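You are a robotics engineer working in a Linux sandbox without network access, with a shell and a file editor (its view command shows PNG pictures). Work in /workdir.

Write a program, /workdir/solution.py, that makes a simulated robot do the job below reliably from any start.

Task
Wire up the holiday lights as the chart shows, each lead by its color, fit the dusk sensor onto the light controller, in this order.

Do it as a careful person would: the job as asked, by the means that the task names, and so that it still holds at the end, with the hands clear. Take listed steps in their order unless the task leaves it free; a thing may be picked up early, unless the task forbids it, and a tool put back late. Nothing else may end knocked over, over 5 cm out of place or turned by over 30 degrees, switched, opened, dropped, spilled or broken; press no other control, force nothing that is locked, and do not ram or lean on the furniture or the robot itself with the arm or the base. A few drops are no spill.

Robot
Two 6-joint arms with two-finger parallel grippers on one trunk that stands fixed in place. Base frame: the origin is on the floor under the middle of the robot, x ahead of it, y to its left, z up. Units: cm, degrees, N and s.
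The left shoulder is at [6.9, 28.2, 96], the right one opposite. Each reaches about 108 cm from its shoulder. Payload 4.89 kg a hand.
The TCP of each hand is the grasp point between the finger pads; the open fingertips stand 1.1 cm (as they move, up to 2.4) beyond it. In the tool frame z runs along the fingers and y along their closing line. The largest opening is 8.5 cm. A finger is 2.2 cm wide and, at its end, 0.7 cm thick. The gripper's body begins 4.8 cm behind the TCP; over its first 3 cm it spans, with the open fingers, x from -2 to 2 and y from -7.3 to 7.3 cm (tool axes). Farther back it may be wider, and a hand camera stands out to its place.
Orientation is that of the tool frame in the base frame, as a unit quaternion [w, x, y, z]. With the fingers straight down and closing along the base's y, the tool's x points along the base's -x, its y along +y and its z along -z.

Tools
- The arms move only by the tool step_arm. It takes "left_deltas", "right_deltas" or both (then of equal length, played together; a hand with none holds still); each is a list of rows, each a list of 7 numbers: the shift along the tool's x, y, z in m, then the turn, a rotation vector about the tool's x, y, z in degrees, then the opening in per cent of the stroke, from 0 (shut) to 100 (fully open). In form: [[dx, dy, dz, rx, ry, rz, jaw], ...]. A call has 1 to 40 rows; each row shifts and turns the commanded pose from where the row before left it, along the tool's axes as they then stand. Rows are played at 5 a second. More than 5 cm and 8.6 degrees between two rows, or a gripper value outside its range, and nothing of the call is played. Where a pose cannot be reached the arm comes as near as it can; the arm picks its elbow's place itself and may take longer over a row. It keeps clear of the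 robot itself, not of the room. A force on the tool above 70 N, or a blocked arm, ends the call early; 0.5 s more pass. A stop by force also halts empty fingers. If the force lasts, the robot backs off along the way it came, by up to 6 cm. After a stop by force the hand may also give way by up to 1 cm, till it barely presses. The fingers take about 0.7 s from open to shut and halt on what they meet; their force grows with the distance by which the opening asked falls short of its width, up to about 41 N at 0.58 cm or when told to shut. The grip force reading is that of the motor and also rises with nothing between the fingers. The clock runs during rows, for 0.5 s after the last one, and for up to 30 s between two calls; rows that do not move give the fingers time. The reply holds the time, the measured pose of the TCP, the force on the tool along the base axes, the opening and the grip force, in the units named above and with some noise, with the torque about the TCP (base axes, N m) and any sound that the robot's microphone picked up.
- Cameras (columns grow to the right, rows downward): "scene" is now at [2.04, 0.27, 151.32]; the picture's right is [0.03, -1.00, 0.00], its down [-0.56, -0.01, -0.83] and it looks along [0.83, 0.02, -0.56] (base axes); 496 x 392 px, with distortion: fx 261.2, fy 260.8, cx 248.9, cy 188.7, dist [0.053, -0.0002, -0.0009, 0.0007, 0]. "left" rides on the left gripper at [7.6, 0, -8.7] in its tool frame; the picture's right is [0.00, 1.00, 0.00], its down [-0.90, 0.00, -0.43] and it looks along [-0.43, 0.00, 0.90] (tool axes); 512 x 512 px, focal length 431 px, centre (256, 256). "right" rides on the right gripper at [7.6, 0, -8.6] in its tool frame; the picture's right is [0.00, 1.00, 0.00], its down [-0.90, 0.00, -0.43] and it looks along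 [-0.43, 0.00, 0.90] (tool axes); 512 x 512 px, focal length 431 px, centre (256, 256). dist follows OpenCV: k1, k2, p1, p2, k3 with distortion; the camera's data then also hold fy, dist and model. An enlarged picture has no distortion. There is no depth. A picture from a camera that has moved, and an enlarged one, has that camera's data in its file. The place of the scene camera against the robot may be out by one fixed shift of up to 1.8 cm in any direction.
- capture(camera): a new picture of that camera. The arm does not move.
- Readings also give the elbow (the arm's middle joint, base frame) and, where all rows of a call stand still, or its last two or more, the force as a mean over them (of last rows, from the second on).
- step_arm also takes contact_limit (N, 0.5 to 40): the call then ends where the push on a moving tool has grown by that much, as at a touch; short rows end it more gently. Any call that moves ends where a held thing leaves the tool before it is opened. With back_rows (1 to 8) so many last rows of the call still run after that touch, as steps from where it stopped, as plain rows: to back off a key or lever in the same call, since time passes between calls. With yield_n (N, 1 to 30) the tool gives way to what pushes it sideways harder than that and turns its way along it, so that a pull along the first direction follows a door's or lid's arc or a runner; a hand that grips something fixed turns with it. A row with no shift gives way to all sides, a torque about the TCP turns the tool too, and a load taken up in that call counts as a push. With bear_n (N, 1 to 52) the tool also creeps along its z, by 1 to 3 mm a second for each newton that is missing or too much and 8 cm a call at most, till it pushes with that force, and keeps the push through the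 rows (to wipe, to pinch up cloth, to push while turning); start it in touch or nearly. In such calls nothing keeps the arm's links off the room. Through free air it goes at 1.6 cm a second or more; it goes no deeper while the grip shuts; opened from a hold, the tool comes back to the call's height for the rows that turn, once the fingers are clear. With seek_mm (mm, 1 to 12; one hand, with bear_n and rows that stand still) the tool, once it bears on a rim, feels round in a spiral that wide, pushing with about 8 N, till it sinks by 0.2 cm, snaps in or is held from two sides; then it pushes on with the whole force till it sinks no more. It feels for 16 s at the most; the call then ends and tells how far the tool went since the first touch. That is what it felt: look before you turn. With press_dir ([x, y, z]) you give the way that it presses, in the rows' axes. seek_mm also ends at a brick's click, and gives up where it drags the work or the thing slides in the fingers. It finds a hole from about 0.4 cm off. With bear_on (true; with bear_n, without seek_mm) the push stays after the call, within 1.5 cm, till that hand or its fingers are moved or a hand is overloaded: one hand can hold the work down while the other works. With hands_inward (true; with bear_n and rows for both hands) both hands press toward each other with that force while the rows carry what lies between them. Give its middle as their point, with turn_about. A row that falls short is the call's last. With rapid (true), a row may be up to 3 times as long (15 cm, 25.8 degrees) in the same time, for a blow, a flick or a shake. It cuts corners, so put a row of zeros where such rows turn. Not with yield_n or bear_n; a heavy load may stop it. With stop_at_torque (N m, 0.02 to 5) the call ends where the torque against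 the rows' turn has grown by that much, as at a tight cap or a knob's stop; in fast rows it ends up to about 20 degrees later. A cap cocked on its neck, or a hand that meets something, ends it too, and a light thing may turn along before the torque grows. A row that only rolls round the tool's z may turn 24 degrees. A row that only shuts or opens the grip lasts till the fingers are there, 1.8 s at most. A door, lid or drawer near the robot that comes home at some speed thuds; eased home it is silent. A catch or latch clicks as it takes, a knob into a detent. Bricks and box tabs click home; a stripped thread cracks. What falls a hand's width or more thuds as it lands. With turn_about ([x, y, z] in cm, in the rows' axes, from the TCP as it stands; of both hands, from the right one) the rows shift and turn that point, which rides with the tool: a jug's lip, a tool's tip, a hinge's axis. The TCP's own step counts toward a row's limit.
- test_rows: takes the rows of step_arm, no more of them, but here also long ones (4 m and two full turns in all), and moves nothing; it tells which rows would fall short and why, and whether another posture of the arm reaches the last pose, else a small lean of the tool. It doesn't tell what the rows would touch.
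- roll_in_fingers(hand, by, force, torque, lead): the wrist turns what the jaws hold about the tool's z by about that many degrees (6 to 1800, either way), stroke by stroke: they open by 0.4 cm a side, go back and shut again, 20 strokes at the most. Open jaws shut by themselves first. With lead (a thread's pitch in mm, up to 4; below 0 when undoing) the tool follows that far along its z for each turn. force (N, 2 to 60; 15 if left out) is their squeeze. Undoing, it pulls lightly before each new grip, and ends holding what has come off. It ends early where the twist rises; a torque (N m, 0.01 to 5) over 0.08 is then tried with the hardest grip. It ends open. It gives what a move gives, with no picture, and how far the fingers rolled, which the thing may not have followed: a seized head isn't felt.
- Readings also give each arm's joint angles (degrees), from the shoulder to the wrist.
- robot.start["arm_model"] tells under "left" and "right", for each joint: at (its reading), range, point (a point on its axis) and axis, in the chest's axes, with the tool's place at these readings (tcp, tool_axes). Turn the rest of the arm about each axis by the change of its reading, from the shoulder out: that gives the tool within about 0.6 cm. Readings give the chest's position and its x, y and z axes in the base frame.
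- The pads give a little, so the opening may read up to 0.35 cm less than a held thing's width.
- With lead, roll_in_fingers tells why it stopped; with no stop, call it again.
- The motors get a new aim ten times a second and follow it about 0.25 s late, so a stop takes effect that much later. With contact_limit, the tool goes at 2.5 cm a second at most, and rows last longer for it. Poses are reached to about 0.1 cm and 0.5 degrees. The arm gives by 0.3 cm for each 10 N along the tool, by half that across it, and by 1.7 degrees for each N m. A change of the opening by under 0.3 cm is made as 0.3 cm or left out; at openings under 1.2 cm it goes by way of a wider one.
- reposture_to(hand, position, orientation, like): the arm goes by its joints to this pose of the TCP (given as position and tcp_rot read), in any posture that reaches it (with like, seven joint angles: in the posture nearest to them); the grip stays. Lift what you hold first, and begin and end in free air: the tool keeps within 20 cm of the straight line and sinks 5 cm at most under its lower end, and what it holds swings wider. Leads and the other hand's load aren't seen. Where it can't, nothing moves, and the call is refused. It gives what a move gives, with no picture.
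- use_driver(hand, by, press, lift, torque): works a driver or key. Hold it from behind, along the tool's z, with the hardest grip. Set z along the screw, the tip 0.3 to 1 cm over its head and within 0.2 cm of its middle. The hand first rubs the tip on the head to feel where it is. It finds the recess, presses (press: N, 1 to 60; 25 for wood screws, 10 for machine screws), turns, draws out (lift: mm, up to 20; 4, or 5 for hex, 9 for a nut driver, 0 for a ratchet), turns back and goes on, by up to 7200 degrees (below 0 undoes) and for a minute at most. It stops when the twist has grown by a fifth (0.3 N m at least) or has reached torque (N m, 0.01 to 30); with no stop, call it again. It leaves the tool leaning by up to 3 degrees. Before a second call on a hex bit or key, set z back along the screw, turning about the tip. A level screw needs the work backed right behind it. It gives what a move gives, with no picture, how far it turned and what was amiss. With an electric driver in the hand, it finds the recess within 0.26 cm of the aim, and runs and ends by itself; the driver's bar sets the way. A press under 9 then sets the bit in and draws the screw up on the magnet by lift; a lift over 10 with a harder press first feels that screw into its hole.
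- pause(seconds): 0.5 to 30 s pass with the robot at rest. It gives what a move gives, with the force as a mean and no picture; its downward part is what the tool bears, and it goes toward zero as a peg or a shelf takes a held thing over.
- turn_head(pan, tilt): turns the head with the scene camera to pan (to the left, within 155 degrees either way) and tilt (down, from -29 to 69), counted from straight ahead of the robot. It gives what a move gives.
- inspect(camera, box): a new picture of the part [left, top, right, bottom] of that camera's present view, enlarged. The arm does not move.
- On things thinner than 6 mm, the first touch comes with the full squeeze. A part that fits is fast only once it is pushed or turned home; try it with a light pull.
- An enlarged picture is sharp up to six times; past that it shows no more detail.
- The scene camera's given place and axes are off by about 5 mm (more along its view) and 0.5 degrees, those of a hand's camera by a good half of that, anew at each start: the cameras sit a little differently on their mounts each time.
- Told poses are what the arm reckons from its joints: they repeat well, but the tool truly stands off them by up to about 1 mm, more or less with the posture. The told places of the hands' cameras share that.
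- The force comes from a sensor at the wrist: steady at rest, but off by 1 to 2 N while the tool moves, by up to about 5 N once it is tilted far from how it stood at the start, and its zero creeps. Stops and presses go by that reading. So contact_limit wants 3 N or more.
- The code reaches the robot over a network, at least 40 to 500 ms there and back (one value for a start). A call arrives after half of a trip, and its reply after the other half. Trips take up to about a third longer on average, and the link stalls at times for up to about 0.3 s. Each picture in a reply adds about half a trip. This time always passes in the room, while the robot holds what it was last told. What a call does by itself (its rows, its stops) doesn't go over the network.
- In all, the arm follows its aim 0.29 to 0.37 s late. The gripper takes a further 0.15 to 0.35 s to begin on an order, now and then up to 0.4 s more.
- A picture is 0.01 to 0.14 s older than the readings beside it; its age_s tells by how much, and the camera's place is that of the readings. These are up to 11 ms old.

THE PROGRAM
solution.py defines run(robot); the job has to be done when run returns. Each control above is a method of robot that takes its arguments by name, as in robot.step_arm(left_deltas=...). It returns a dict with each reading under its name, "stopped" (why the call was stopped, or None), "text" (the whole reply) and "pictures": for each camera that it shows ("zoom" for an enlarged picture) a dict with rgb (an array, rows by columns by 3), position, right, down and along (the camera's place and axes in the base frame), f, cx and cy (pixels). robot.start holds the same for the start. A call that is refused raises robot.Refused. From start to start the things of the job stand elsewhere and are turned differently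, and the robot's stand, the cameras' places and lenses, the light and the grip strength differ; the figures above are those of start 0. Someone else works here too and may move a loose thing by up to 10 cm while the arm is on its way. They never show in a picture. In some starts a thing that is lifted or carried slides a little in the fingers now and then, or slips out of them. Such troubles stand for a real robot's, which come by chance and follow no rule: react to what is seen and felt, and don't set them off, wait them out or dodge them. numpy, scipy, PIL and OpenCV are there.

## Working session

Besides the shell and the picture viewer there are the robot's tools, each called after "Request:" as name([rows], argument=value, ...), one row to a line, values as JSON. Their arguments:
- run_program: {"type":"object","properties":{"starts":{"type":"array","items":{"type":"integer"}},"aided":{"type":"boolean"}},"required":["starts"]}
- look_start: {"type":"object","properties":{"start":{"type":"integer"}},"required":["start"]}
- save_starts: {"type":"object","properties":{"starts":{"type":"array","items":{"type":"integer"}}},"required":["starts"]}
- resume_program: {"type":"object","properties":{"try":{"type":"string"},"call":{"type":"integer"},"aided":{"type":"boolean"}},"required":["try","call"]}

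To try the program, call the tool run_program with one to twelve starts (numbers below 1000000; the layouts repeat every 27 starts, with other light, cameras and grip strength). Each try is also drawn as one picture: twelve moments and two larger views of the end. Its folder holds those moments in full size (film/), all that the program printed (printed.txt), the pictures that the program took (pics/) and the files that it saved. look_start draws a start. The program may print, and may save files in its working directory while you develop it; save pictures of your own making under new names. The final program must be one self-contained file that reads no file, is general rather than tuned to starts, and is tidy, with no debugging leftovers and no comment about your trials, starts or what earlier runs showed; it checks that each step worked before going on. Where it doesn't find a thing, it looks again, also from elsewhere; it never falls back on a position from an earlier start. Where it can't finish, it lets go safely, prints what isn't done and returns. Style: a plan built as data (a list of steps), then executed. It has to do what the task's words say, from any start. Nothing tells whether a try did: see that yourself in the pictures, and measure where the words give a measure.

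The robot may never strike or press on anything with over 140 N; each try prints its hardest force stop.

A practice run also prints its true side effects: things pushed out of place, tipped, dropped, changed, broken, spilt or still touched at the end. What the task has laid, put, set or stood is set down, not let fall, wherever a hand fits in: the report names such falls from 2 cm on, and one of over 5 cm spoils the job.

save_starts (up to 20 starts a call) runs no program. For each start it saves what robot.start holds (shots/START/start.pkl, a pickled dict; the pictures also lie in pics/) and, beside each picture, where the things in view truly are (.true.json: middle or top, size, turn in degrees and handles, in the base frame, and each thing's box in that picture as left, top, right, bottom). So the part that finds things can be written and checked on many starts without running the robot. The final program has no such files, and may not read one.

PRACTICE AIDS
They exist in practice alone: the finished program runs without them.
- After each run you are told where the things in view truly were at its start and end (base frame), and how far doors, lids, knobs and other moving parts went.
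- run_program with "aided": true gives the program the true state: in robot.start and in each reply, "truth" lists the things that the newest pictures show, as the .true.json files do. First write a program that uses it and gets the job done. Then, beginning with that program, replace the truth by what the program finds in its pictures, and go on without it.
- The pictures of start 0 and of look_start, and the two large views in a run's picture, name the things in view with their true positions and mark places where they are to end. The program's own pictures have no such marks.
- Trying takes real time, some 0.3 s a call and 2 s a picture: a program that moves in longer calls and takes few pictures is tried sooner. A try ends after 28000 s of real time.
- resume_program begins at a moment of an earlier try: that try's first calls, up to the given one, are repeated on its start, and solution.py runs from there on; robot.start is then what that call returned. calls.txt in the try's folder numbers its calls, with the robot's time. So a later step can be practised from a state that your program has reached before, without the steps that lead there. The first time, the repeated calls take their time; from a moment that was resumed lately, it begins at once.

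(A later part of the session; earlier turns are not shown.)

```bash
cd /workdir && cat src/c_things.py src/d_arm.py
```

```text
# ------------------------------------------------------------------------------------ loose things

@dataclass
class Thing:
    """Something loose that rests at a level: on the table or on top of a box."""
    colour: str
    pose: Pose
    level: float = 0.0
    misfit: float = 0.0

    def __str__(self):
        return f"{self.colour} {type(self).__name__.lower()}"

    @classmethod
    def find(cls, view, colour, supports=()):
        """All things of this kind and colour in a picture."""
        mask, known = cls.silhouette(view, colour)
        depth = cv2.distanceTransform((mask * known).astype(np.uint8), cv2.DIST_L2, 5) / view.scale(view.ground)
        _, _, stats, middles = cv2.connectedComponentsWithStats((depth > 0.48).astype(np.uint8))
        found = []
        for pixel in middles[1:][np.argsort(-stats[1:, cv2.CC_STAT_AREA])][:6]:
            levels = [0.0] + [box.top for box in supports if box.distance(view.on_plane(pixel, Z, box.top + 1)) < 1.5]
            guesses = [cls(colour, Pose(view.on_plane(pixel, Z, level + rest.p[2]), turn(Z, heading) @ rest.R), level)
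                       for level in levels for rest, headings in cls.rests for heading in headings]
            found.append(cls.match(view, mask, known | view.colours["wood"], guesses))
        return distinct(thing for thing in found if thing.misfit < cls.worst_misfit)

    @classmethod
    def match(cls, view, mask, known, guesses):
        """Shift and turn the best guesses till their outline fits a mask, and give the one that fits best."""
        scale = view.scale(guesses[0].pose.p)
        span = np.arange(-3.4, 3.41, 0.1)
        offsets = lattice(span, span, 0)[..., :2]
        pixels = view.project(guesses[0].pose.p) + scale * offsets[np.linalg.norm(offsets, axis=-1) < span[-1]]
        seen, weight = (lookup(image, pixels) for image in (mask, known))

        def moved(thing, v):
            return replace(thing, pose=Pose(thing.pose.p + (v[0], v[1], 0), turn(Z, 30 * v[2]) @ thing.pose.R))

        def drawn(thing, swell=0.0):
            return np.max([share * expit((swell - outside(pixels, view.project(thing.pose.place(part))) / scale) / 0.04)
                           for share, part in thing.parts(view)], 0)

        def errors(v, thing):
            return np.append(weight * (drawn(moved(thing, v), v[3]) - seen), [v[2], 20 * v[3]])

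        def fitted(thing):
            fit = least_squares(errors, np.zeros(4), args=(thing,), ftol=1e-3, max_nfev=25)
            thing = moved(thing, fit.x)
            area = np.minimum(drawn(thing), 1)
            return replace(thing, misfit=(2 * fit.cost + 0.5 * (1 - weight) @ area) / (area.sum() + 1))

        guesses = sorted(guesses, key=lambda thing: np.square(errors(np.zeros(4), thing)).sum())
        return min(map(fitted, guesses[:4]), key=lambda thing: thing.misfit)

    def restings(self, spot, heading=0.0):
        """Poses in which it can be laid on a spot of the table, those nearest to a heading first."""
        return [Pose(spot + rest.p, turn(Z, heading + spin) @ rest.R)
                for rest, _ in self.rests[:2] for spin in sorted(range(-150, 181, 30), key=abs)]

    def grasps(self):
        """Tool poses that take it by its sides, the handiest first."""
        tips = corners([1.1, self.width / 2, 0]) + fingertip(self.width) * Z
        for heading, pitch in self.approaches():
            grasp = Pose(self.pose.place(self.handle), attitude(heading, pitch)).backed(self.depth)
            lacking = self.level + 0.1 - grasp.place(tips)[:, 2].min()
            yield grasp.backed(max(lacking, 0) / -grasp.R[2, 2])


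class Plug(Thing):
    width, opening = 2 * PLUG_HALF[1], 2.9
    handle, depth = -0.3 * X, 1.8
    worst_misfit = 0.27
    rests = [(Pose(PLUG_HALF[2] * Z), range(0, 360, 30))]
    body = np.vstack([corners(PLUG_HALF - 0.13 * (1 - axis)) for axis in (X, Y, Z)])
    boot = turned((0.52, -1.4), (0.33, -2.4))[:, ::-1]
    cable = turned((0.2, -2.4), (0.2, -4.5))[:, ::-1]
    pin = turned((0.27, 1.4), (0.27, 2.4))[:, ::-1]

    @staticmethod
    def silhouette(view, colour):
        return view.colours[colour], view.table & (view.ground[..., 0] < 16) & ~filled(view.colours["blue"])

    def parts(self, _view):
        return [(1.0, self.body), (1.0, self.boot), (1.0, self.cable), (0.4, self.pin)]

    def approaches(self):
        heading = bearing(self.pose.R[:, 0])
        return [(heading + flip, pitch) for flip in (0, 180) for pitch in (15, 24, 32, 5, -10, -25)]


class Sensor(Thing):
    width, opening = 2 * SENSOR_RADIUS, 5.0
    handle, depth = 0.2 * Z, 1.4
    worst_misfit = 0.45
    rests = [(Pose(SENSOR_HALF * Z), [0]), (Pose(SENSOR_RADIUS * Z, turn(Y, 90)), range(0, 360, 30)),
             (Pose(1.5 * Z, turn(Y, 180)), [0])]
    body = turned((1.5, -SENSOR_HALF), (SENSOR_RADIUS, -1.0), (SENSOR_RADIUS, 1.0), (1.5, SENSOR_HALF))
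    dome = turned((1.1, SENSOR_HALF), (0.6, 1.55))

    @staticmethod
    def silhouette(view, colour):
        """One on the blue body and two on the dome."""
        mask = filled(view.colours[colour])
        return mask * (1 + view.colours["white"]), view.table | mask

    def parts(self, view):
        return [(1.0, self.body), (2.0 * (self.pose.local(view.pose.p)[2] > SENSOR_HALF), self.dome)]

    def approaches(self):
        axis = self.pose.R[:, 2]
        headings = range(-165, 181, 15) if abs(axis[2]) > 0.5 else (bearing(axis), bearing(-axis))
        return sorted(itertools.product(headings, (15, 25, 5, 33, 39, 45, -15, -25, -33, -39, -45)),
                      key=lambda way: abs(way[0]) / 6 + abs(way[1] - 15))


def distinct(things):
    """The clearest sighting of each thing, the clearest first."""
    things = sorted(things, key=lambda thing: thing.misfit)
    return [thing for k, thing in enumerate(things)
            if all(np.linalg.norm(thing.pose.p - other.pose.p) > 1.3 for other in things[:k])]


# -------------------------------------------------------------------------------------------- arms

class Link:
    """The robot, with its newest readings and what it has heard."""

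    def __init__(self, robot):
        self.robot = robot
        self.readings = robot.start
        self.heard = ""

    def call(self, tool, **arguments):
        try:
            reply = getattr(self.robot, tool)(**arguments)
        except self.robot.Refused as refusal:
            raise Setback(f"{tool} was refused: {refusal}") from refusal
        self.readings = {**self.readings, **reply}
        self.heard += str(reply.get("heard") or "")
        return reply


class Arm:
    """One arm, with the bench's pose and its camera's seat as that arm has measured them."""

    def __init__(self, link, name):
        self.link = link
        self.name = name
        self.side = 1 if name == "left" else -1
        self.bench = Pose()
        self.mount = Pose()
        self.opening = STROKE
        self.strain = np.zeros(3)  # how far the commanded pose has been driven past the measured one
        self.tare = np.zeros(3)
        self.load = None  # the thing in the fingers, with its pose in the tool frame

    def read(self, what):
        return self.link.readings[f"{self.name}_{what}"]

    @property
    def pose(self):
        w, x, y, z = self.read("tcp_rot")
        return self.bench.inverse() @ Pose(self.read("position"), Rotation.from_quat([x, y, z, w]).as_matrix())

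    @property
    def width(self):
        return self.read("grip_width")

    @property
    def force(self):
        return np.array(self.read("ft_force")) @ self.bench.R

    @property
    def rest(self):
        return self.bench.inverse() @ Pose([50, 50 * self.side, 106], attitude(0, 10))

    def posture(self, pose):
        """For a tool pose: the reach to spare, the last joint's angle, and the wrist as spheres."""
        shoulder = self.bench.local(SHOULDER * (1, self.side, 1))
        last = pose.backed(HAND_LENGTH).p
        span = max(np.linalg.norm((last - shoulder)[:2]), ARM_OFFSET)
        ahead, across, _ = turn(Z, bearing(last - shoulder) + self.side * np.degrees(np.arcsin(ARM_OFFSET / span))).T
        axis = unit(np.cross(pose.R[:, 2], across))
        middle = last - WRIST_LENGTH * axis
        spare = ARM_LENGTH - np.hypot((middle - shoulder) @ ahead, (middle - shoulder)[2])
        centres = [(last + middle) / 2, middle - 2 * axis] + [middle + k * self.side * across for k in (0, 5, 10, 14)]
        return spare, bearing(-axis @ pose.R), np.column_stack([centres, np.full(len(centres), 4.3)])

    def way(self, start, end, stride):
        """Poses from one pose to another, turning the way round that the last joint can go."""
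        roll = self.posture(end)[1] - self.posture(start)[1]
        if abs(roll) < 100:
            return start.way_to(end, stride)
        stops = [start] + [Pose(start.p + k * (end.p - start.p), turn(Z, k * roll) @ start.R) for k in (1 / 3, 2 / 3)]
        return [pose for here, there in zip(stops, stops[1:] + [end]) for pose in here.way_to(there, stride)]

    def row(self, shift=(0, 0, 0), twist=(0, 0, 0)):
        return [float(v) for v in (*np.divide(shift, 100), *twist, 100 * self.opening / STROKE)]

    def play(self, rows, guard=None):
        """Play rows; True if they all ran."""
        options = {"contact_limit": guard} if guard else {}
        for first in range(0, len(rows), 40):
            reply = self.link.call("step_arm", **{f"{self.name}_deltas": rows[first:first + 40]}, **options)
            if reply["stopped"]:
                self.strain = np.zeros(3)
                self.link.call("pause", seconds=1.0)
            if self.load and self.width < 0.6 * self.load.width:
                lost, self.load = self.load, None
                raise Setback(f"the {lost} slipped out of the fingers")
            if reply["stopped"]:
                return False
        return True

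    def go(self, *poses, stride=4.0, guard=None):
        """Move through poses, stopping at a push of the guard's size; True if it got there."""
        path = [self.pose.shifted(self.strain)]
        for pose in poses:
            path += self.way(path[-1], pose, stride)
        self.strain = np.zeros(3)
        moves = [here.inverse() @ there for here, there in itertools.pairwise(path)]
        return self.play([self.row(move.p, move.twist()) for move in moves] + [self.row()], guard)

    def grip(self, opening):
        self.opening = opening
        self.play([self.row()] * 4)

    def bear(self, direction, force, travel):
        """Creep till the tool pushes one way with a force (below zero: pulls); False if it meets nothing."""
        start = self.pose.p
        for _ in range(30):
            here = self.pose
            missing = force + (self.force - self.tare) @ direction
            if abs(missing) < 0.7 + 0.1 * abs(force):
                return True
            if np.linalg.norm(here.p - start) > travel:
                break
            step = np.clip(missing / STIFFNESS, -0.4, 0.4) * direction
            if self.play([self.row(step @ here.R), self.row()]):
                self.strain += (step - self.pose.p + here.p) @ direction * direction
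        return False
```

```bash
cd /workdir && cat src/e_cell.py
```

```text
# ---------------------------------------------------------------------------------------- workcell

class Workcell:
    """Both arms and what stands on the bench: moving, looking, taking and putting."""

    def __init__(self, robot):
        self.link = Link(robot)
        self.arms = [Arm(self.link, "left"), Arm(self.link, "right")]  # the one last at work comes first
        self.sockets = {f"output {k}": place for k, place in enumerate(OUTPUTS, 1)}
        self.wired = {}
        self.chart = None
        self.edge = -TABLE_DEPTH
        self.housings = []
        self.fittings = []

    @property
    def solids(self):
        plugs = [Box(Pose(self.sockets[socket] - 2.2 * X), np.array([2.2, 0.7, 0.7])) for socket in self.wired]
        return self.housings + self.fittings + plugs + ([Box(self.chart, CHART_HALF)] if self.chart else [])

    # Moving

    def clearance(self, arm, poses, opening, load=None):
        """The least gap between the arm and the solids at these tool poses; -inf if it can't take them up."""
        hand = hand_spheres(opening)
        if load:
            hand = np.vstack([hand, [*load.pose.p, 0.65 * load.width]])
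        spheres = []
        for pose in poses:
            spare, roll, wrist = arm.posture(pose)
            if spare < 0 or abs(roll) > ROLL_LIMIT:
                return -np.inf
            spheres += [wrist, np.column_stack([pose.place(hand[:, :3]), hand[:, 3]])]
        spheres = np.vstack(spheres)
        return min((box.distance(spheres[:, :3]) - spheres[:, 3]).min() for box in self.solids + [UNDER_TABLE])

    def route(self, arm, goal, opening):
        """The shortest of a few ways to a goal that keeps well clear, or else the clearest."""
        def exits(pose):
            def raised(start, height):
                return start.shifted(max(height - start.p[2], 0) * Z)

            def in_front(start):
                return start.shifted(min(LANE - start.p[0], 0) * X)

            back = pose.backed(10)
            ways = [[pose], [pose, raised(pose, 18)], [pose, back], [pose, back, raised(back, 34)]]
            return ways + [way + [in_front(way[-1])] for way in ways] + [[pose, pose.backed(25)]]

        def length(way):
            return np.linalg.norm(np.diff([pose.p for pose in way], axis=0), axis=1).sum() + 0.1 * len(way)

        def gap(way):
            steps = [pose for here, there in itertools.pairwise(way) for pose in arm.way(here, there, 2.0)]
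            return self.clearance(arm, steps[1:] or steps, opening, arm.load)

        wanted = min(2.0, *(max(self.clearance(arm, [pose], opening, arm.load), 0) for pose in (arm.pose, goal))) - 0.2
        best = (-np.inf, None)
        for way in sorted((out + back[::-1] for out in exits(arm.pose) for back in exits(goal)), key=length):
            best = max(best, (gap(way), way), key=lambda pair: pair[0])
            if best[0] >= wanted:
                break
        if best[0] < min(wanted, 0.2):
            raise Setback("there is no clear way for the arm")
        return best[1][1:]

    def travel(self, arm, goal, opening=None):
        """Bring an arm to a pose, with the other out of its way; gently, if it carries something."""
        self.arms.sort(key=lambda other: other is not arm)
        self.retire(self.arms[1])
        self.move(arm, goal, opening)

    def move(self, arm, goal, opening=None):
        if opening is not None and opening < arm.opening:
            arm.grip(opening)
        way = self.route(arm, goal, arm.width)
        if not (arm.go(*way, stride=2.0, guard=CARRY_GUARD) if arm.load else arm.go(*way)):
            raise Setback(f"the {arm.name} arm was stopped on its way")
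        if opening is not None and opening > arm.opening:
            arm.grip(opening)

    def retire(self, arm):
        if np.linalg.norm(arm.pose.p - arm.rest.p) > 2:
            self.move(arm, arm.rest)

    # Looking

    def look(self, arm):
        picture = self.link.call("capture", camera=arm.name)["pictures"][arm.name]
        told = Pose(picture["position"], np.column_stack([picture[axis] for axis in ("right", "down", "along")]))
        tool = arm.pose
        fingers = [tool.place(sphere[:3] + corners(sphere[3] + 0.1)) for sphere in hand_spheres(arm.width)
                   if sphere[2] > -6 and sphere[3] <= 1]
        return View(picture["rgb"], arm.bench.inverse() @ told @ arm.mount, picture["f"],
                    np.array([picture["cx"], picture["cy"]]) - 0.5, fingers,
                    [box.corners(0.25) for box in self.solids], self.edge)

    def looks(self, aims):
        """Views, one by one, for those aims (point, distance, heading, pitch) that an arm can take up."""
        for point, distance, heading, pitch in aims:
            poses = [looking_at(point, distance, attitude(heading, pitch + more)) for more in (0, 8, 16)]
            for pose, arm in itertools.product(poses, self.arms):
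                if arm.posture(pose)[0] > 2 and self.clearance(arm, [pose], STROKE) > 2:
                    self.travel(arm, pose, STROKE)
                    yield self.look(arm)
                    break

    def find(self, kind, colour, views):
        supports = self.housings + [POST_SHOULDER] if kind is Sensor else []
        return distinct(thing for view in views for thing in kind.find(view, colour, supports))

    def search(self, kind, colour, near, count=1):
        """Look over the table, outward from a place, till so many things are seen clearly: those and the views."""
        rows = (-6, 14) if kind is Sensor else (-6,)
        places = [np.array([x, y, 0]) for x in rows for y in near[1] + np.arange(-112, 113, 28) if abs(y) < 66]
        places.sort(key=lambda place: np.linalg.norm(place - near))
        aims = [(place, 44, 0, 8) for place in places] + [(place + (4, 14, 0), 36, 0, -8) for place in places]
        things, views = [], []
        for view in self.looks(aims):
            views.append(view)
            things = distinct(things + self.find(kind, colour, [view]))[:count]
            if sum(thing.misfit < CLEAR_MISFIT for thing in things) == count or things and len(views) >= len(places):
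                break
        return things, views

    def bare_spots(self, views, colours, ideal, room):
        """Places on the table with so much room from leads of these colours, roomy ones near an ideal first."""
        spots = lattice(np.arange(self.edge + 5, 14, 1.5), np.arange(-78, 79, 2.0), 0).reshape(-1, 3)
        rooms = np.max([view.room(spots, colours) for view in views], 0)
        order = np.argsort(np.linalg.norm(spots - ideal, axis=1) - 5 * np.minimum(rooms, room + 2))
        return spots[order][rooms[order] > room]

    # Taking and putting

    def can_grasp(self, arm, grasp, thing, margin=0.35):
        return self.clearance(arm, [grasp.backed(back) for back in np.linspace(0, HOVER, 4)], thing.opening) > margin

    def choose(self, thing, goals, acceptable=lambda goal: True):
        """An arm and a grasp that take a thing and can hold it at one of the goals, with that goal."""
        verdicts = {}
        for grasp, arm in itertools.product(thing.grasps(), self.arms):
            if arm.posture(grasp)[0] < 0.3 or not self.can_grasp(arm, grasp, thing):
                continue
            hold = thing.pose.inverse() @ grasp
            for k, goal in enumerate(goals):
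                tool = goal @ hold
                if tool.R[2, 2] < -0.64 and arm.posture(tool)[0] > 2 and self.can_grasp(arm, tool, thing):
                    if k not in verdicts:
                        verdicts[k] = acceptable(goal)
                    if verdicts[k]:
                        return arm, grasp, goal
        return None

    def take(self, thing, goals, acceptable=lambda goal: True):
        """Go over a thing, look again from close by and pick it up: gives the arm and the goal it suits."""
        for _ in range(4):
            choice = self.choose(thing, goals, acceptable)
            if not choice:
                raise Awkward(f"no grasp suits the {thing}")
            arm, grasp, goal = choice
            self.travel(arm, grasp.backed(HOVER), thing.opening)
            before = thing.pose
            thing = min(self.find(type(thing), thing.colour, [self.look(arm)]), default=None,
                        key=lambda seen: np.linalg.norm(seen.pose.p - before.p))
            if not thing:
                raise Awkward("the thing to be taken is not seen from close by")
            change = before.inverse() @ thing.pose
            grasp = thing.pose @ before.inverse() @ grasp
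            if np.linalg.norm(change.p) < 1.2 and np.linalg.norm(change.twist()) < 20:
                if self.can_grasp(arm, grasp, thing, 0.2):
                    self.pinch(arm, grasp, thing)
                    return arm, goal
        raise Awkward(f"the {thing} is seen elsewhere each time")

    def pinch(self, arm, grasp, thing):
        """Lower the fingers round a thing, shut them and lift; a second time higher, to clear a cable."""
        for rise in (0.0, CABLE_WIDTH):
            arrived = rise or arm.go(grasp.backed(2.2), guard=TOUCH)
            if arrived and not arm.go(grasp.backed(rise), stride=0.2, guard=TOUCH):
                arm.go(arm.pose.backed(0.1))
            if grasp.local(arm.pose.p)[2] < -0.7:
                break
            arm.grip(0)
            if abs(arm.width - thing.width) < 0.2:
                held = arm.pose.inverse() @ thing.pose
                arm.load = replace(thing, pose=Pose(held.p * (1, 0, 1), grasp.R.T @ thing.pose.R), level=0.0)
                if not arm.go(arm.pose.backed(LIFT / -grasp.R[2, 2]), guard=CARRY_GUARD):
                    raise Setback(f"the {thing} is held back")
                return
            arm.grip(thing.opening)
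        raise Awkward(f"the fingers did not get hold of the {thing}")

    def lay_down(self, arm, goal):
        """Carry the load to a resting pose on the table, set it down and let go."""
        tool = goal @ arm.load.pose.inverse()
        self.carry(arm, tool.shifted(LIFT * Z))
        if arm.go(tool.shifted(1.2 * Z), guard=TOUCH):
            arm.go(tool, stride=0.2, guard=TOUCH)
        self.release(arm)

    def carry(self, arm, tool):
        """Bring the load to a tool pose; a lead goes by the lane, where its cable stays clear of the sockets."""
        if arm.load.colour in LEAD_COLOURS and abs(tool.p[1] - arm.pose.p[1]) > 3:
            for pose in (arm.pose, tool):
                if pose.p[0] > LANE + 1:
                    self.move(arm, Pose([LANE, pose.p[1], max(pose.p[2], arm.pose.p[2])], pose.R))
        self.move(arm, tool)

    def release(self, arm):
        opening, arm.load = arm.load.opening, None
        arm.grip(opening)
        arm.go(arm.pose.backed(HOVER), stride=1.0)

    def push_home(self, arm, seat, inward, depth):
        """Push the load into its seat, feeling for the way in if need be, try it with a light pull and let go."""
        tool = seat @ arm.load.pose.inverse()
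        across = tool.R[:, 1]
        along = np.cross(inward, across)
        for a, b in FEELING:
            before = tool.shifted(a * along + b * across - (depth + 0.6) * inward)
            arm.go(before.shifted(-0.4 * inward), stride=0.4, guard=CARRY_GUARD)
            arm.tare = arm.force
            arm.go(before, stride=0.2, guard=TOUCH)
            self.link.heard = ""
            for push in PUSHES:
                arm.bear(inward, push, depth + 2.5)
                arm.bear(inward, 0, 1.0)
                if not arm.bear(inward, -TEST_PULL, 0.3):
                    break
                if "snap" in self.link.heard or "click" in self.link.heard or push == PUSHES[-1]:
                    arm.bear(inward, push / 2, 1.0)
                    arm.bear(inward, 0, 1.0)
                    self.release(arm)
                    return
            arm.go(before, stride=0.4)
        raise Setback(f"the {arm.load} did not go home")

    def let_go(self):
        """Leave the hands empty and raised; what one holds is set down in front of the boxes."""
        arm = self.arms[0]
        with suppress(Setback):
            if arm.load:
                with suppress(Setback):
                    self.move(arm, arm.pose.shifted(min(LANE / 2 - 1 - arm.pose.p[0], 0) * X))
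            if arm.load:
                height = arm.pose.place(arm.load.pose.p)[2]
                arm.go(arm.pose.shifted(-height * Z), stride=0.25, guard=TOUCH)
                self.release(arm)
        if arm.opening < Plug.opening:
            arm.grip(Plug.opening)
        if arm.pose.p[2] < HOVER:
            arm.go(arm.pose.backed(HOVER), stride=1.0)
```

```bash
cd /workdir && cat src/f_job.py; cat dev/hook.py; cat dev/ld.py dev/show.py dev/fake.py; cat /tmp/t4.py
```

```text
# --------------------------------------------------------------------------------------------- job

class Job(Workcell):
    """The steps of the job. Each looks afresh, so that it can be tried again after a setback."""

    def __init__(self, robot):
        super().__init__(robot)
        self.rows = []
        self.whereabouts = {}

    def calibrate(self, name):
        """Find the controller with a hand's camera, and measure both from several sides."""
        arm = next(arm for arm in self.arms if arm.name == name)
        for y in (5, -15, 25):
            if "controller" not in self.whereabouts:
                self.travel(arm, Pose([62, arm.side * y, 97], attitude(0, 30)))
                if found := find_outputs(self.look(arm)):
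                    self.whereabouts["controller"] = found[1]
        if "controller" not in self.whereabouts:
            raise Setback("the controller is not seen")
        sightings = []
        for distance, heading, pitch, lean in CALIBRATION_VIEWS:
            middle = sightings[-1][2] if sightings else self.whereabouts.pop("controller")
            pose = looking_at(middle, distance, attitude(arm.side * heading, pitch, arm.side * lean))
            self.travel(arm, pose)
            view = self.look(arm)
            if found := find_outputs(view):
                sightings.append((view, *found))
            elif not sightings:
                break
        if len(sightings) < len(CALIBRATION_VIEWS) - 1:
            raise Setback("the controller's sockets are not seen from enough sides")
        arm.mount, arm.bench = fit_calibration(sightings)
        self.whereabouts["controller"] = arm.bench.place(OUTPUTS[1])

    def survey(self):
        """Find the lights and the table's edge, and note roughly where the leads lie."""
        self.housings, self.fittings = [CONTROLLER], list(CONTROLLER_FITTINGS)
        aims = [([-6, y, 0], 44, 0, 12) for y in (28, 0, -28)] + [([0, y, 4], 34, 0, 25) for y in range(-50, 51, 20)]
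        views, lights = [], {}
        for view in self.looks(aims):
            views.append(view)
            lights = find_lights(view) | lights
            if len(views) >= 3 and len(lights) == len(LIGHTS):
                break
        else:
            raise Setback("not all lights are seen")
        self.sockets |= lights
        self.edge = np.median([find_edge(view) for view in views[:3]]) + 0.4
        for socket in lights.values():
            self.housings.append(LIGHT_BASE.shifted(socket[1] * Y))
            self.fittings += [box.shifted(socket[1] * Y) for box in LIGHT_FITTINGS]
        views = [replace(view, solids=[box.corners(0.4) for box in self.solids], edge=self.edge) for view in views]
        for colour in LEAD_COLOURS:
            points = lead_points(views, [colour])
            self.whereabouts[colour] = np.median(points, 0) if len(points) else np.zeros(3)

    def measure_socket(self, light):
        """Place a light's socket exactly, from straight ahead."""
        for view in self.looks((self.sockets[light], distance, 0, pitch) for distance, pitch in ((22, 25), (28, 35))):
            if light in (found := find_lights(view)):
                self.sockets[light] = np.array([0, found[light][1], SOCKET_HEIGHT])
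                return
        raise Setback(f"the {light}'s socket is not seen")

    def study_chart(self):
        """Find where the chart stands and read its rows."""
        self.chart = None
        aims = [([29, y, 19], 52, heading, 35) for y in (0, -10, 10) for heading in (0, -15, 15)]
        for view in self.looks(aims):
            view = replace(view, solids=[box.corners(0.3) for box in self.housings])
            if (chart := find_chart(view)) and (rows := read_chart(view, chart)):
                self.chart, self.rows = chart, rows
                return
        raise Setback("the chart can't be read")

    def clear_the_lane(self):
        """If the sensor lies where cables will be drawn, put it aside."""
        views = list(self.looks(([-4, y, 0], 44, 0, 8) for y in (-36, -8)))
        for sensor in self.find(Sensor, "blue", views)[:1]:
            self.whereabouts["blue"] = sensor.pose.p
            if sensor.pose.p[0] < 0 or gap_between([sensor.pose.p], lead_points(views, LEAD_COLOURS)) < 5:
                aside = np.array([8, min(socket[1] for socket in self.sockets.values()) - 18, 0])
                spots = self.bare_spots(views, LEAD_COLOURS, aside, 4.0)[:5]
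                self.lay_down(*self.take(sensor, [pose for spot in spots for pose in sensor.restings(spot)[:12]]))
                self.whereabouts["blue"] = aside

    def loose_plugs(self, colour):
        """The loose plugs of a lead that a hand can get at, and the views that were taken to find them."""
        count = 2 - list(self.wired.values()).count(colour)
        plugs, views = self.search(Plug, colour, self.whereabouts[colour], count)
        if plugs:
            self.whereabouts[colour] = np.mean([plug.pose.p for plug in plugs], 0)
        return [plug for plug in plugs if self.choose(plug, [plug.pose])], views

    def draw_out(self, colour):
        """Draw a lead sideways by its outer plug till it lies free of the others, so that it can't hook them."""
        for pulls in range(3):
            plugs, views = self.loose_plugs(colour)
            rest = [other for other in LEAD_COLOURS if other != colour]
            own, others = lead_points(views, [colour]), np.vstack([lead_points(views, rest), OUTPUTS[1:2]])
            if pulls == 2 or not plugs or len(plugs) == 2 and gap_between(own, others) > 2.5:
                return
            side = np.sign(np.mean(own[:, 1]) - np.mean(others[:, 1]))
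            ideal = np.array([LANE - 2, side * (np.max(side * others[:, 1]) + 7 + LEAD_LENGTH), 0])
            plug = max(plugs, key=lambda plug: side * plug.pose.p[1])
            spots = self.bare_spots(views + list(self.looks([(np.clip(ideal, -60, 60), 44, 0, 8)])), rest, ideal, 3.0)
            arm, goal = self.take(plug, [pose for spot in spots[:10] for pose in plug.restings(spot, 75 * side)[:7]])
            self.lay_down(arm, goal)
            self.whereabouts[colour] = goal.p - side * LEAD_LENGTH / 2 * Y

    def relay(self, thing, seats, ideal, tethers=()):
        """Move a thing that no one grasp can bring to its seat to a place on the table from where one can."""
        colours = [colour for colour in LEAD_COLOURS if colour != thing.colour]
        views = list(self.looks([(ideal, 46, 0, 8)]))
        spots = [spot for spot in self.bare_spots(views, colours, ideal, thing.opening / 2 + 1.2)
                 if all(8 < np.linalg.norm(spot - tether) < LEAD_LENGTH - 9 for tether in tethers)]
        heading = 60 * np.sign(ideal[1] - thing.pose.p[1])
        goals = [pose for spot in spots[:60] for pose in thing.restings(spot, heading)]
        arm, goal = self.take(thing, goals, lambda pose: self.choose(replace(thing, pose=pose, level=0.0), seats))
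        self.whereabouts[thing.colour] = goal.p
        self.lay_down(arm, goal)

    def connect(self, colour, socket):
        """Push the nearest loose plug of a lead into a socket."""
        seat = Pose(self.sockets[socket] - PLUG_HALF[0] * X)
        for _ in range(3):
            plugs, _ = self.loose_plugs(colour)
            if not plugs:
                raise Awkward(f"no {colour} plug lies within reach")
            plug = min(plugs, key=lambda plug: np.linalg.norm(plug.pose.p - seat.p))
            if self.choose(plug, [seat]):
                arm, _ = self.take(plug, [seat])
                self.carry(arm, seat.shifted(-(PIN_LENGTH + 2) * X) @ arm.load.pose.inverse())
                self.push_home(arm, seat, X, PIN_LENGTH)
                self.wired[socket] = colour
                return
            between_arms = self.arms[0].bench.local(np.zeros(3))[1]
            ideal = np.array([LANE - 4, np.clip(seat.p[1], between_arms - 10, between_arms + 10), 0])
            self.relay(plug, [seat], ideal, [self.sockets[other] for other in self.wired if self.wired[other] == colour])
        raise Setback(f"no arm brings the {colour} plug to {socket}")

    def check_wiring(self):
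        """Look at every socket, and connect again what has come out."""
        for socket, colour in sorted(self.wired.items(), key=lambda item: -self.sockets[item[0]][1]):
            for view in self.looks([(self.sockets[socket] - 2 * X, 28, 0, 5)]):
                if not is_plugged(view, self.sockets[socket], colour):
                    del self.wired[socket]
                    self.whereabouts[colour] = self.sockets[socket]

    def fit_sensor(self):
        """Press the sensor onto its post, and look that it sits there."""
        seats = [Pose(POST_SEAT + SENSOR_HALF * Z, turn(Z, spin)) for spin in sorted(range(-165, 181, 15), key=abs)]
        for _ in range(5):
            sensors, _ = self.search(Sensor, "blue", self.whereabouts.get("blue", POST_SEAT - 20 * Y))
            if not sensors:
                raise Setback("the sensor is not seen")
            sensor = sensors[0]
            self.whereabouts["blue"] = sensor.pose.p
            if np.linalg.norm((sensor.pose.p - POST_SEAT)[:2]) < 1.5:
                return
            if self.choose(sensor, seats):
                arm, seat = self.take(sensor, seats)
                self.whereabouts["blue"] = POST_SEAT
                self.carry(arm, seat.shifted((POST_LENGTH + 2) * Z) @ arm.load.pose.inverse())
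                self.push_home(arm, seat, -Z, POST_LENGTH)
            else:
                self.relay(sensor, seats, np.array([LANE, -36, 0]))
        raise Setback("the sensor is not on its post")


# -------------------------------------------------------------------------------------------- plan

@dataclass
class Step:
    title: str
    action: Callable
    arguments: tuple = ()
    tries: int = 3


PREPARATION = [
    *(Step(f"calibrate the {name} hand", Job.calibrate, (name,)) for name in ("left", "right")),
    Step("survey the bench", Job.survey),
    *(Step(f"measure the {light}'s socket", Job.measure_socket, (light,)) for light in ("star", "cane", "tree")),
    Step("read the chart", Job.study_chart),
    Step("put the sensor out of the way", Job.clear_the_lane, tries=5),
]


def plan_from_chart(job):
    """The leads one by one, those that cross the fewest others first, and then the sensor."""
    runs = {colour: (f"output {k}", light) for k, (colour, light) in enumerate(job.rows, 1)}
    spans = {colour: sorted(job.sockets[socket][1] for socket in run) for colour, run in runs.items()}

    def awkwardness(colour):
        low, high = spans[colour]
        return sum(a < high and low < b for a, b in spans.values()), high - low

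    plan = []
    for colour in sorted(runs, key=awkwardness):
        plan.append(Step(f"draw the {colour} lead free", Job.draw_out, (colour,), 6))
        plan += [Step(f"plug the {colour} lead into {socket}", Job.connect, (colour, socket), 8) for socket in runs[colour]]
    return plan + [Step("check the wiring", Job.check_wiring), Step("fit the dusk sensor", Job.fit_sensor, tries=8)]


def execute(job, plan):
    """Carry out steps in their order; gives those that are left undone."""
    for done, step in enumerate(plan):
        for _ in range(step.tries):
            try:
                step.action(job, *step.arguments)
                break
            except Setback as setback:
                print(f"{step.title}: {setback}")
                with suppress(Setback):
                    job.let_go()
        else:
            return plan[done:]
    return []


def run(robot):
    job = Job(robot)
    undone = execute(job, PREPARATION) or execute(job, plan_from_chart(job))
    for arm in job.arms:
        with suppress(Setback):
            job.retire(arm)
    print("Not done: " + "; ".join(step.title for step in undone) if undone else "Done.")


# ---- dev hooks
import pickle as _pk, time as _tm
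np.set_printoptions(precision=2, suppress=True, linewidth=200)
_LOG = open('log.txt', 'w'); _J = []; _N = [0]
def _log(*a):
    print(f"[{_J[0].link.readings['time_s']:.0f}]" if _J else '', *a, file=_LOG, flush=True)
def _ps(p): return f"{p.p} hd{bearing(-p.R[:,0]):.0f} tilt{np.degrees(np.arccos(np.clip(-p.R[2,2],-1,1))):.0f}"
def _ts(t): return f"{t} {t.pose.p} hd{bearing(t.pose.R[:,0]):.0f} up{t.pose.R[2,2]:.0f} mis{t.misfit:.2f}"
def _wrap(cls, name, before=None, after=None):
    f = getattr(cls, name)
    def g(self, *a, **k):
        if before: before(self, *a, **k)
        r = f(self, *a, **k)
        if after: after(self, r, *a, **k)
        return r
    setattr(cls, name, g)
_wrap(Job, '__init__', after=lambda s, r, *a: _J.append(s))
def _after_call(s, r, tool, **k):
    if tool == 'step_arm':
        arm = next(a for a in _J[0].arms if a.name + '_deltas' in k)
        _log('    .', arm.name[0], len(k[arm.name + '_deltas']), _ps(arm.pose), 'F', arm.force.round(1), 'w', arm.width, r.get('heard') or '', ('STOP ' + r['stopped'][:170]) if r['stopped'] else '')
    elif r.get('heard'): _log('    . heard', r['heard'])
_wrap(Link, 'call', after=_after_call)
def _truth(arm):
    return [dict(t, c=arm.bench.local(np.array(t['centre']))) for t in (arm.link.readings.get('truth') or []) if 'centre' in t]
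def _after_look(s, v, arm):
    _N[0] += 1; _log('  look', _N[0], arm.name)
    _pk.dump(dict(rgb=v.rgb, p=v.pose.p, R=v.pose.R, f=v.f, centre=v.centre, fingers=v.fingers, solids=v.solids, edge=v.edge, truth=_truth(arm), tool=(arm.pose.p, arm.pose.R), width=arm.width, load=arm.load and (arm.load.colour, arm.load.pose.p, arm.load.pose.R)), open(f'v{_N[0]:03d}.pkl', 'wb'))
_wrap(Workcell, 'look', after=_after_look)
def _after_find(s, r, kind, colour, views):
    for t in r:
        T = [q for q in _truth(s.arms[0]) if ('plug' in q['name'] or 'sensor' in q['name']) and np.linalg.norm(q['c'] - t.pose.p) < 2]
        _log('   found', _ts(t), *[f"| true {q['c']} hd{(q['yaw']+270)%360-180:.0f} tilt{q['tilt']}" for q in T[:1]])
_wrap(Workcell, 'find', after=_after_find)
_wrap(Workcell, 'take', before=lambda s, t, *a: _log(' take', _ts(t)), after=lambda s, r, *a: _log(' took', r[0].name, 'hold', r[0].load.pose.p, 'goal', r[1].p, round(bearing(r[1].R[:, 0]))))
def _before_push(s, arm, seat, *a):
    _log(' push', seat.p)
    if 'truth' in s.link.readings:
        s.look(arm); e = arm.pose.place(arm.load.pose.p)
        _log('   INHAND', *[f"{q['name']} err {q['c']-e} tilt{q['tilt']} yaw{q['yaw']}" for q in _truth(arm) if np.linalg.norm(q['c'] - e) < 2.5])
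_wrap(Workcell, 'push_home', before=_before_push)
_wrap(Workcell, 'let_go', before=lambda s: _log(' let_go'))
_wrap(Setback, '__init__', before=lambda s, *a: _log('SETBACK', *a))
_ip = is_plugged
def is_plugged(v, s, c):
    r = _ip(v, s, c); _log('   plugged', s, c, r)
    if not r: print('NOT PLUGGED', s, c)
    return r
_ex = execute
def execute(job, plan):
    def wrapped(step):
        def f(*a):
            _log('STEP', step.title, f'cpu{_tm.process_time():.0f}'); return step.action(*a)
        return replace(step, action=f)
    return _ex(job, [wrapped(s) for s in plan])
import sys,glob,types; sys.path.insert(0,'/workdir/dev')
from sv import *
M=types.ModuleType('M'); sys.modules['M']=M
exec(compile(''.join(open(f).read() for f in sorted(glob.glob('/workdir/src/*.py'))),'/workdir/solution.py','exec'),M.__dict__)
from M import *
def V(run,n):
    d=pickle.load(open(f'/workdir/runs/{run}/v{n:03d}.pkl','rb'))
    v=View(d['rgb'],Pose(d['p'],d['R']),d['f'],d['centre'],d['fingers'],d['solids'],d['edge']); v.truth=d['truth']; v.d=d; return v
def masks(v):
    im=v.rgb//2
    for n,c in dict(red=(255,0,0),white=(255,255,255),black=(0,255,255),blue=(0,0,255)).items(): im[v.colours[n]]=c
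    im[~v.table]=im[~v.table]//3+np.uint8([50,0,50]); return im
def tag(im,t,size=None):
    im=np.ascontiguousarray(im[::-1,::-1])
    if size: im=cv2.resize(im,(size,size),interpolation=cv2.INTER_AREA)
    cv2.putText(im,t,(4,14),0,.5,(255,255,0),1); return im
import sys; sys.path.insert(0,'/workdir/dev')
from ld import *
import os
if os.path.exists('/workdir/pics/a.png'): os.remove('/workdir/pics/a.png')
cols,size=int(sys.argv[1]),int(sys.argv[2]); ims=[]
for a in sys.argv[3:]:
    r,ns=a.split(':'); r=r.replace('_','_start')
    for n in ns.split(','):
        v=V(r,int(n.rstrip('mg'))); im=masks(v) if 'm' in n else v.rgb.copy()
        if 'g' in n:
            for y in range(-80,81,5):
                for u in (-25,-10,5): cv2.circle(im,tuple(v.project([u,y,0]).astype(int)),3 if y%25==0 else 1,(0,255,0),-1)
        ims.append(tag(im,a.split(':')[0]+':'+n,size))
grid(ims,cols,'a')
from ld import *
class R:
    start={}
    class Refused(Exception): pass
def cell(x0,y0,chart):
    j=Job(R); j.housings,j.fittings=[CONTROLLER],list(CONTROLLER_FITTINGS); j.edge=-25.3
    for n,y in (('star',-23),('cane',20.5),('tree',33.5)):
        j.sockets[n]=np.array([0,y,3.8]); j.housings.append(LIGHT_BASE.shifted(y*Y)); j.fittings+=[b.shifted(y*Y) for b in LIGHT_FITTINGS]
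    j.chart=Pose([chart[0],chart[1],13.55],turn(Z,chart[2])@turn(Y,29.5))
    for a in j.arms: a.bench=Pose([x0,y0,73])
    return j
import sys; sys.path.insert(0,'/workdir/dev')
from fake import *
for name,x0,y0,ch,p in (('6',88,5,(28.5,-5.3,-2),(16.35,-11.4)),('13',83,0,(31.9,-7.1,11),(14,-2)),('18',83,-20,(27.7,-2.7,-2),(13.4,-17)),('11',83,0,(29,-1.9,12),(26.2,-41.5))):
    j=cell(x0,y0,ch); t=Sensor('blue',Pose([*p,1.2])); res=[]
    W=list(itertools.product(range(-175,181,5),range(-55,56,3))); t.approaches=lambda:W
    for w,g in zip(W,t.grasps()):
        for a in j.arms:
            if a.posture(g)[0]>0:
                c=j.clearance(a,[g.backed(b) for b in (0,2.3,4.6,7)],4.4)
                res.append((round(float(min(c,9)),2),a.name,w,round(float(a.posture(g)[0]),1)))
    res.sort(reverse=True); print(name,sum(r[0]>.35 for r in res),res[:6])
```

```bash
cd /workdir && cat dev/sv.py; ls dev runs shots | head -150; cat shots/6/pics/000_scene.true.json | head -c 3500
```

```text
import pickle,glob,sys,numpy as np,cv2
np.set_printoptions(precision=2,suppress=True,linewidth=160)
def surveys(M):
    for f in sorted(glob.glob('/workdir/runs/*/survey.pkl')):
        d=pickle.load(open(f,'rb')); out={}
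        for k,v in d.items():
            if '_' not in k: continue
            mount,bench=[M.Pose(*q) for q in d[k.split('_')[0]]]; p=v[0]
            told=M.Pose(p['position'],np.column_stack([p[q] for q in('right','down','along')]))
            w=M.View(p['rgb'],bench.inverse()@told@mount,p['f'],np.array([p['cx'],p['cy']])-.5)
            w.truth=[dict(t,c=bench.inverse().place(np.array(t['centre']))) for t in v[1]]; w.bench=bench; out[k]=w
        yield f.split('/')[-2].split('start')[1],out
def grid(ims,cols,name):
    while len(ims)%cols: ims.append(ims[0]*0)
    cv2.imwrite(f'/workdir/pics/{name}.png',np.vstack([np.hstack(ims[i:i+cols]) for i in range(0,len(ims),cols)])[...,::-1])
dev:
e1.py
e2.py
e3.py
e4.py
e5.py
fake.py
geo.py
hook.py
ld.py
lib0.py
lib1.py
mont.py
p1.py
pushes.py
show.py
sv.py

runs:
002_start1
004_start0
005_start0
006_start0
007_start11
007_start13
007_start18
007_start25
007_start5
007_start6
008_start13
008_start6
009_start11
009_start12
009_start14
009_start16
009_start18
009_start19
009_start2
009_start20
009_start22
009_start23
009_start25
009_start9
010_start9
011_start9
012_start0
012_start1
012_start23
012_start6

shots:
0
1
10
11
12
13
14
15
16
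17
18
19
2
20
21
22
23
24
25
26
3
4
5
6
7
8
9
{"time_s": 0.0, "things": [{"name": "red lead", "centre": [72.3, 5.1, 73.3], "corners": [[77.6, -6.1, 73.7], [81.5, 13.5, 73.7], [72.3, 14.4, 73.2], [69.1, -3.3, 73.2]], "top_z": 73.7, "box": [251, 220, 294, 245]}, {"name": "red plug", "centre": [83.6, 13.1, 73.7], "size": [1.4, 1.4, 4.8], "yaw": -101.0, "tilt": 90, "foot_top_z": [73.0, 74.4]}, {"name": "red plug", "centre": [79.8, -6.6, 73.7], "size": [1.4, 1.4, 4.8], "yaw": -101.0, "tilt": 90, "foot_top_z": [73.0, 74.4]}, {"name": "white lead", "centre": [61.4, 26.3, 72.4], "corners": [[62.0, 17.0, 73.1], [71.1, 18.8, 73.7], [65.6, 38.0, 73.7], [57.7, 35.4, 71.8]], "top_z": 73.7, "box": [198, 233, 244, 257]}, {"name": "white plug", "centre": [67.7, 38.6, 73.7], "size": [1.4, 1.4, 4.8], "yaw": -74.0, "tilt": 91, "foot_top_z": [73.0, 74.5], "box": [199, 229, 202, 236]}, {"name": "white plug", "centre": [73.2, 19.4, 73.7], "size": [1.4, 1.4, 4.8], "yaw": -74.0, "tilt": 90, "foot_top_z": [73.0, 74.4]}, {"name": "black lead", "centre": [69.8, -22.3, 73.3], "corners": [[73.8, -34.1, 73.7], [79.8, -15.0, 73.7], [71.7, -12.7, 73.2], [65.2, -30.5, 73.2]], "top_z": 73.7, "box": [307, 230, 358, 262]}, {"name": "black plug", "centre": [81.9, -15.7, 73.7], "size": [1.4, 1.4, 4.8], "yaw": -108.0, "tilt": 90, "foot_top_z": [73.0, 74.4]}, {"name": "black plug", "centre": [75.9, -34.7, 73.7], "size": [1.4, 1.4, 4.8], "yaw": -108.0, "tilt": 90, "foot_top_z": [73.0, 74.4], "box": [355, 238, 360, 246]}, {"name": "light controller", "centre": [93.0, 5.0, 77.2], "size": [24.4, 10.0, 8.4], "yaw": -90.0, "tilt": 0, "foot_top_z": [73.0, 81.4], "box": [235, 166, 297, 217]}]}
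```

Request:
save_starts(starts=[33,60,87,40,67,45,72,28,55,32,59])

```text
shots/33: start.pkl, pics/000_scene.true.json, pics/000_right.true.json, pics/000_left.true.json
shots/60: start.pkl, pics/000_scene.true.json, pics/000_right.true.json, pics/000_left.true.json
shots/87: start.pkl, pics/000_scene.true.json, pics/000_right.true.json, pics/000_left.true.json
shots/40: start.pkl, pics/000_scene.true.json, pics/000_right.true.json, pics/000_left.true.json
shots/67: start.pkl, pics/000_scene.true.json, pics/000_right.true.json, pics/000_left.true.json
shots/45: start.pkl, pics/000_scene.true.json, pics/000_right.true.json, pics/000_left.true.json
shots/72: start.pkl, pics/000_scene.true.json, pics/000_right.true.json, pics/000_left.true.json
shots/28: start.pkl, pics/000_scene.true.json, pics/000_right.true.json, pics/000_left.true.json
shots/55: start.pkl, pics/000_scene.true.json, pics/000_right.true.json, pics/000_left.true.json
shots/32: start.pkl, pics/000_scene.true.json, pics/000_right.true.json, pics/000_left.true.json
shots/59: start.pkl, pics/000_scene.true.json, pics/000_right.true.json, pics/000_left.true.json
```

```bash
cd /workdir && cat > /tmp/s.py <<'E'
import json,glob,os,re
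for s in sorted(map(int,os.listdir('shots')),key=lambda s:(s%27,s)):
    T={}
    for f in glob.glob(f'shots/{s}/pics/*.true.json'):
        for t in json.load(open(f))['things']: T.setdefault(t['name'],t)
    c=T.get('light controller',{}).get('centre'); d=T.get('dusk sensor')
    print(s%27,s,c,d and ([round(d['centre'][0]-c[0]+5,1),round(d['centre'][1]-c[1],1),d['centre'][2]],d['tilt']), T.get('red plug',{}).get('centre'))
E
python /tmp/s.py
```

```text
0 0 [93.0, 5.0, 77.2] ([-1.2, -47.5, 74.4], 0) [76.8, 13.4, 73.7]
1 1 [88.0, 0.0, 77.2] ([-5.1, -3.3, 74.4], 0) [74.3, 10.3, 73.7]
1 28 [88.0, 0.0, 77.2] ([-5.1, -3.3, 74.4], 0) [74.3, 10.3, 73.7]
1 55 [88.0, 0.0, 77.2] ([-5.1, -3.3, 74.4], 0) [74.3, 10.3, 73.7]
2 2 [88.0, 0.0, 77.2] ([8.0, -34.5, 74.4], 0) [76.3, 7.0, 73.7]
3 3 [88.0, 0.0, 77.2] ([-5.4, -23.9, 74.4], 0) [73.7, 6.1, 73.7]
4 4 [88.0, -10.0, 77.2] ([-4.6, -20.8, 74.4], 0) [75.5, -2.9, 73.7]
5 5 [88.0, 0.0, 77.2] None [73.1, 6.5, 73.7]
5 32 [88.0, 0.0, 77.2] None [73.1, 6.5, 73.7]
5 59 [88.0, 0.0, 77.2] None [73.1, 6.5, 73.7]
6 6 [93.0, 5.0, 77.2] None [83.6, 13.1, 73.7]
6 33 [93.0, 5.0, 77.2] None [83.6, 13.1, 73.7]
6 60 [93.0, 5.0, 77.2] None [83.6, 13.1, 73.7]
6 87 [93.0, 5.0, 77.2] None [83.6, 13.1, 73.7]
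7 7 [88.0, 0.0, 77.2] ([-3.4, -40.6, 74.4], 0) [74.4, 7.1, 73.7]
8 8 [93.0, 5.0, 77.2] ([-4.7, -22.4, 74.4], 0) [81.3, 12.8, 73.7]
9 9 [88.0, 5.0, 77.2] ([10.9, -33.6, 74.4], 0) [78.4, 15.8, 73.7]
10 10 [88.0, 5.0, 77.2] ([-6.6, -34.1, 74.4], 0) [66.7, 16.9, 73.7]
11 11 [88.0, 0.0, 77.2] None [77.1, 9.7, 73.7]
12 12 [93.0, 5.0, 77.2] ([0.8, -42.2, 74.4], 0) [83.5, 13.4, 73.7]
13 13 [88.0, 0.0, 77.2] None [73.1, 21.0, 73.7]
13 40 [88.0, 0.0, 77.2] None [73.1, 21.0, 73.7]
13 67 [88.0, 0.0, 77.2] None [73.1, 21.0, 73.7]
14 14 [88.0, -10.0, 77.2] None [77.2, -3.8, 73.7]
15 15 [88.0, -5.0, 77.2] None [78.6, 8.3, 73.7]
16 16 [88.0, 0.0, 77.2] ([-7.4, -24.4, 74.4], 0) [71.4, 6.9, 73.7]
17 17 [93.0, 5.0, 77.2] None [84.0, 14.1, 73.7]
18 18 [88.0, -20.0, 77.2] None [77.6, -11.4, 73.7]
18 45 [88.0, -20.0, 77.2] None [77.6, -11.4, 73.7]
18 72 [88.0, -20.0, 77.2] None [77.6, -11.4, 73.7]
19 19 [88.0, 0.0, 77.2] None [70.9, 10.6, 73.7]
20 20 [93.0, 5.0, 77.2] None [85.0, 17.3, 73.7]
21 21 [88.0, 10.0, 77.2] ([4.7, -34.2, 74.4], 0) [70.4, 16.4, 73.7]
22 22 [88.0, 10.0, 77.2] ([3.2, -39.0, 74.4], 0) [67.4, 23.5, 73.7]
23 23 [88.0, 0.0, 77.2] ([-0.9, -31.7, 74.4], 0) [76.9, 12.4, 73.7]
24 24 [93.0, 5.0, 77.2] ([-2.8, -30.3, 74.4], 0) [82.9, 13.8, 73.7]
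25 25 [88.0, 0.0, 77.2] None [71.1, 7.0, 73.7]
26 26 [88.0, 10.0, 77.2] None [73.2, 19.8, 73.7]
```

```bash
cd /workdir && grep -v '    \. ' runs/012_start6/log.txt | tail -40; ls runs/012_start6 | head -20; ls runs/012_start6/film
```

```text
[1074]    found blue sensor [ 16.53 -11.43   1.2 ] hd8 up1 mis0.07 | true [ 16.35 -11.42   1.36] hd122 tilt0
[1077]   look 62 right
[1077]  take blue sensor [ 16.53 -11.43   1.2 ] hd8 up1 mis0.07
[1077] SETBACK no grasp suits the blue sensor
[1077]  let_go
[1077] STEP fit the dusk sensor cpu25
[1081]   look 63 right
[1081]    found blue sensor [ 16.53 -11.4    1.2 ] hd-8 up1 mis0.08 | true [ 16.35 -11.42   1.36] hd122 tilt0
[1084]   look 64 right
[1084]  take blue sensor [ 16.53 -11.4    1.2 ] hd-8 up1 mis0.08
[1084] SETBACK no grasp suits the blue sensor
[1084]  let_go
[1084] STEP fit the dusk sensor cpu26
[1087]   look 65 right
[1087]    found blue sensor [ 16.6  -11.41   1.2 ] hd-3 up1 mis0.08 | true [ 16.35 -11.42   1.36] hd122 tilt0
[1091]   look 66 right
[1091]  take blue sensor [ 16.6  -11.41   1.2 ] hd-3 up1 mis0.08
[1091] SETBACK no grasp suits the blue sensor
[1091]  let_go
[1091] STEP fit the dusk sensor cpu26
[1095]   look 67 right
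[1095]    found blue sensor [ 16.55 -11.38   1.2 ] hd-14 up1 mis0.08 | true [ 16.35 -11.42   1.36] hd122 tilt0
[1098]   look 68 right
[1098]  take blue sensor [ 16.55 -11.38   1.2 ] hd-14 up1 mis0.08
[1098] SETBACK no grasp suits the blue sensor
[1098]  let_go
[1098] STEP fit the dusk sensor cpu26
[1102]   look 69 right
[1102]    found blue sensor [ 16.55 -11.37   1.2 ] hd-8 up1 mis0.08 | true [ 16.35 -11.42   1.36] hd122 tilt0
[1105]   look 70 right
[1105]  take blue sensor [ 16.55 -11.37   1.2 ] hd-8 up1 mis0.08
[1105] SETBACK no grasp suits the blue sensor
[1105]  let_go
[1105] STEP fit the dusk sensor cpu27
[1109]   look 71 right
[1109]    found blue sensor [ 16.51 -11.4    1.2 ] hd8 up1 mis0.09 | true [ 16.35 -11.42   1.36] hd122 tilt0
[1112]   look 72 right
[1112]  take blue sensor [ 16.51 -11.4    1.2 ] hd8 up1 mis0.09
[1112] SETBACK no grasp suits the blue sensor
[1112]  let_go
calls.txt
film
film.png
log.txt
pics
printed.txt
solution.py
v001.pkl
v002.pkl
v003.pkl
v004.pkl
v005.pkl
v006.pkl
v007.pkl
v008.pkl
v009.pkl
v010.pkl
v011.pkl
v012.pkl
v013.pkl
00_0s.png
01_40s.png
02_79s.png
03_119s.png
04_172s.png
05_254s.png
06_396s.png
07_543s.png
08_704s.png
09_826s.png
10_968s.png
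11_1115s.png
```

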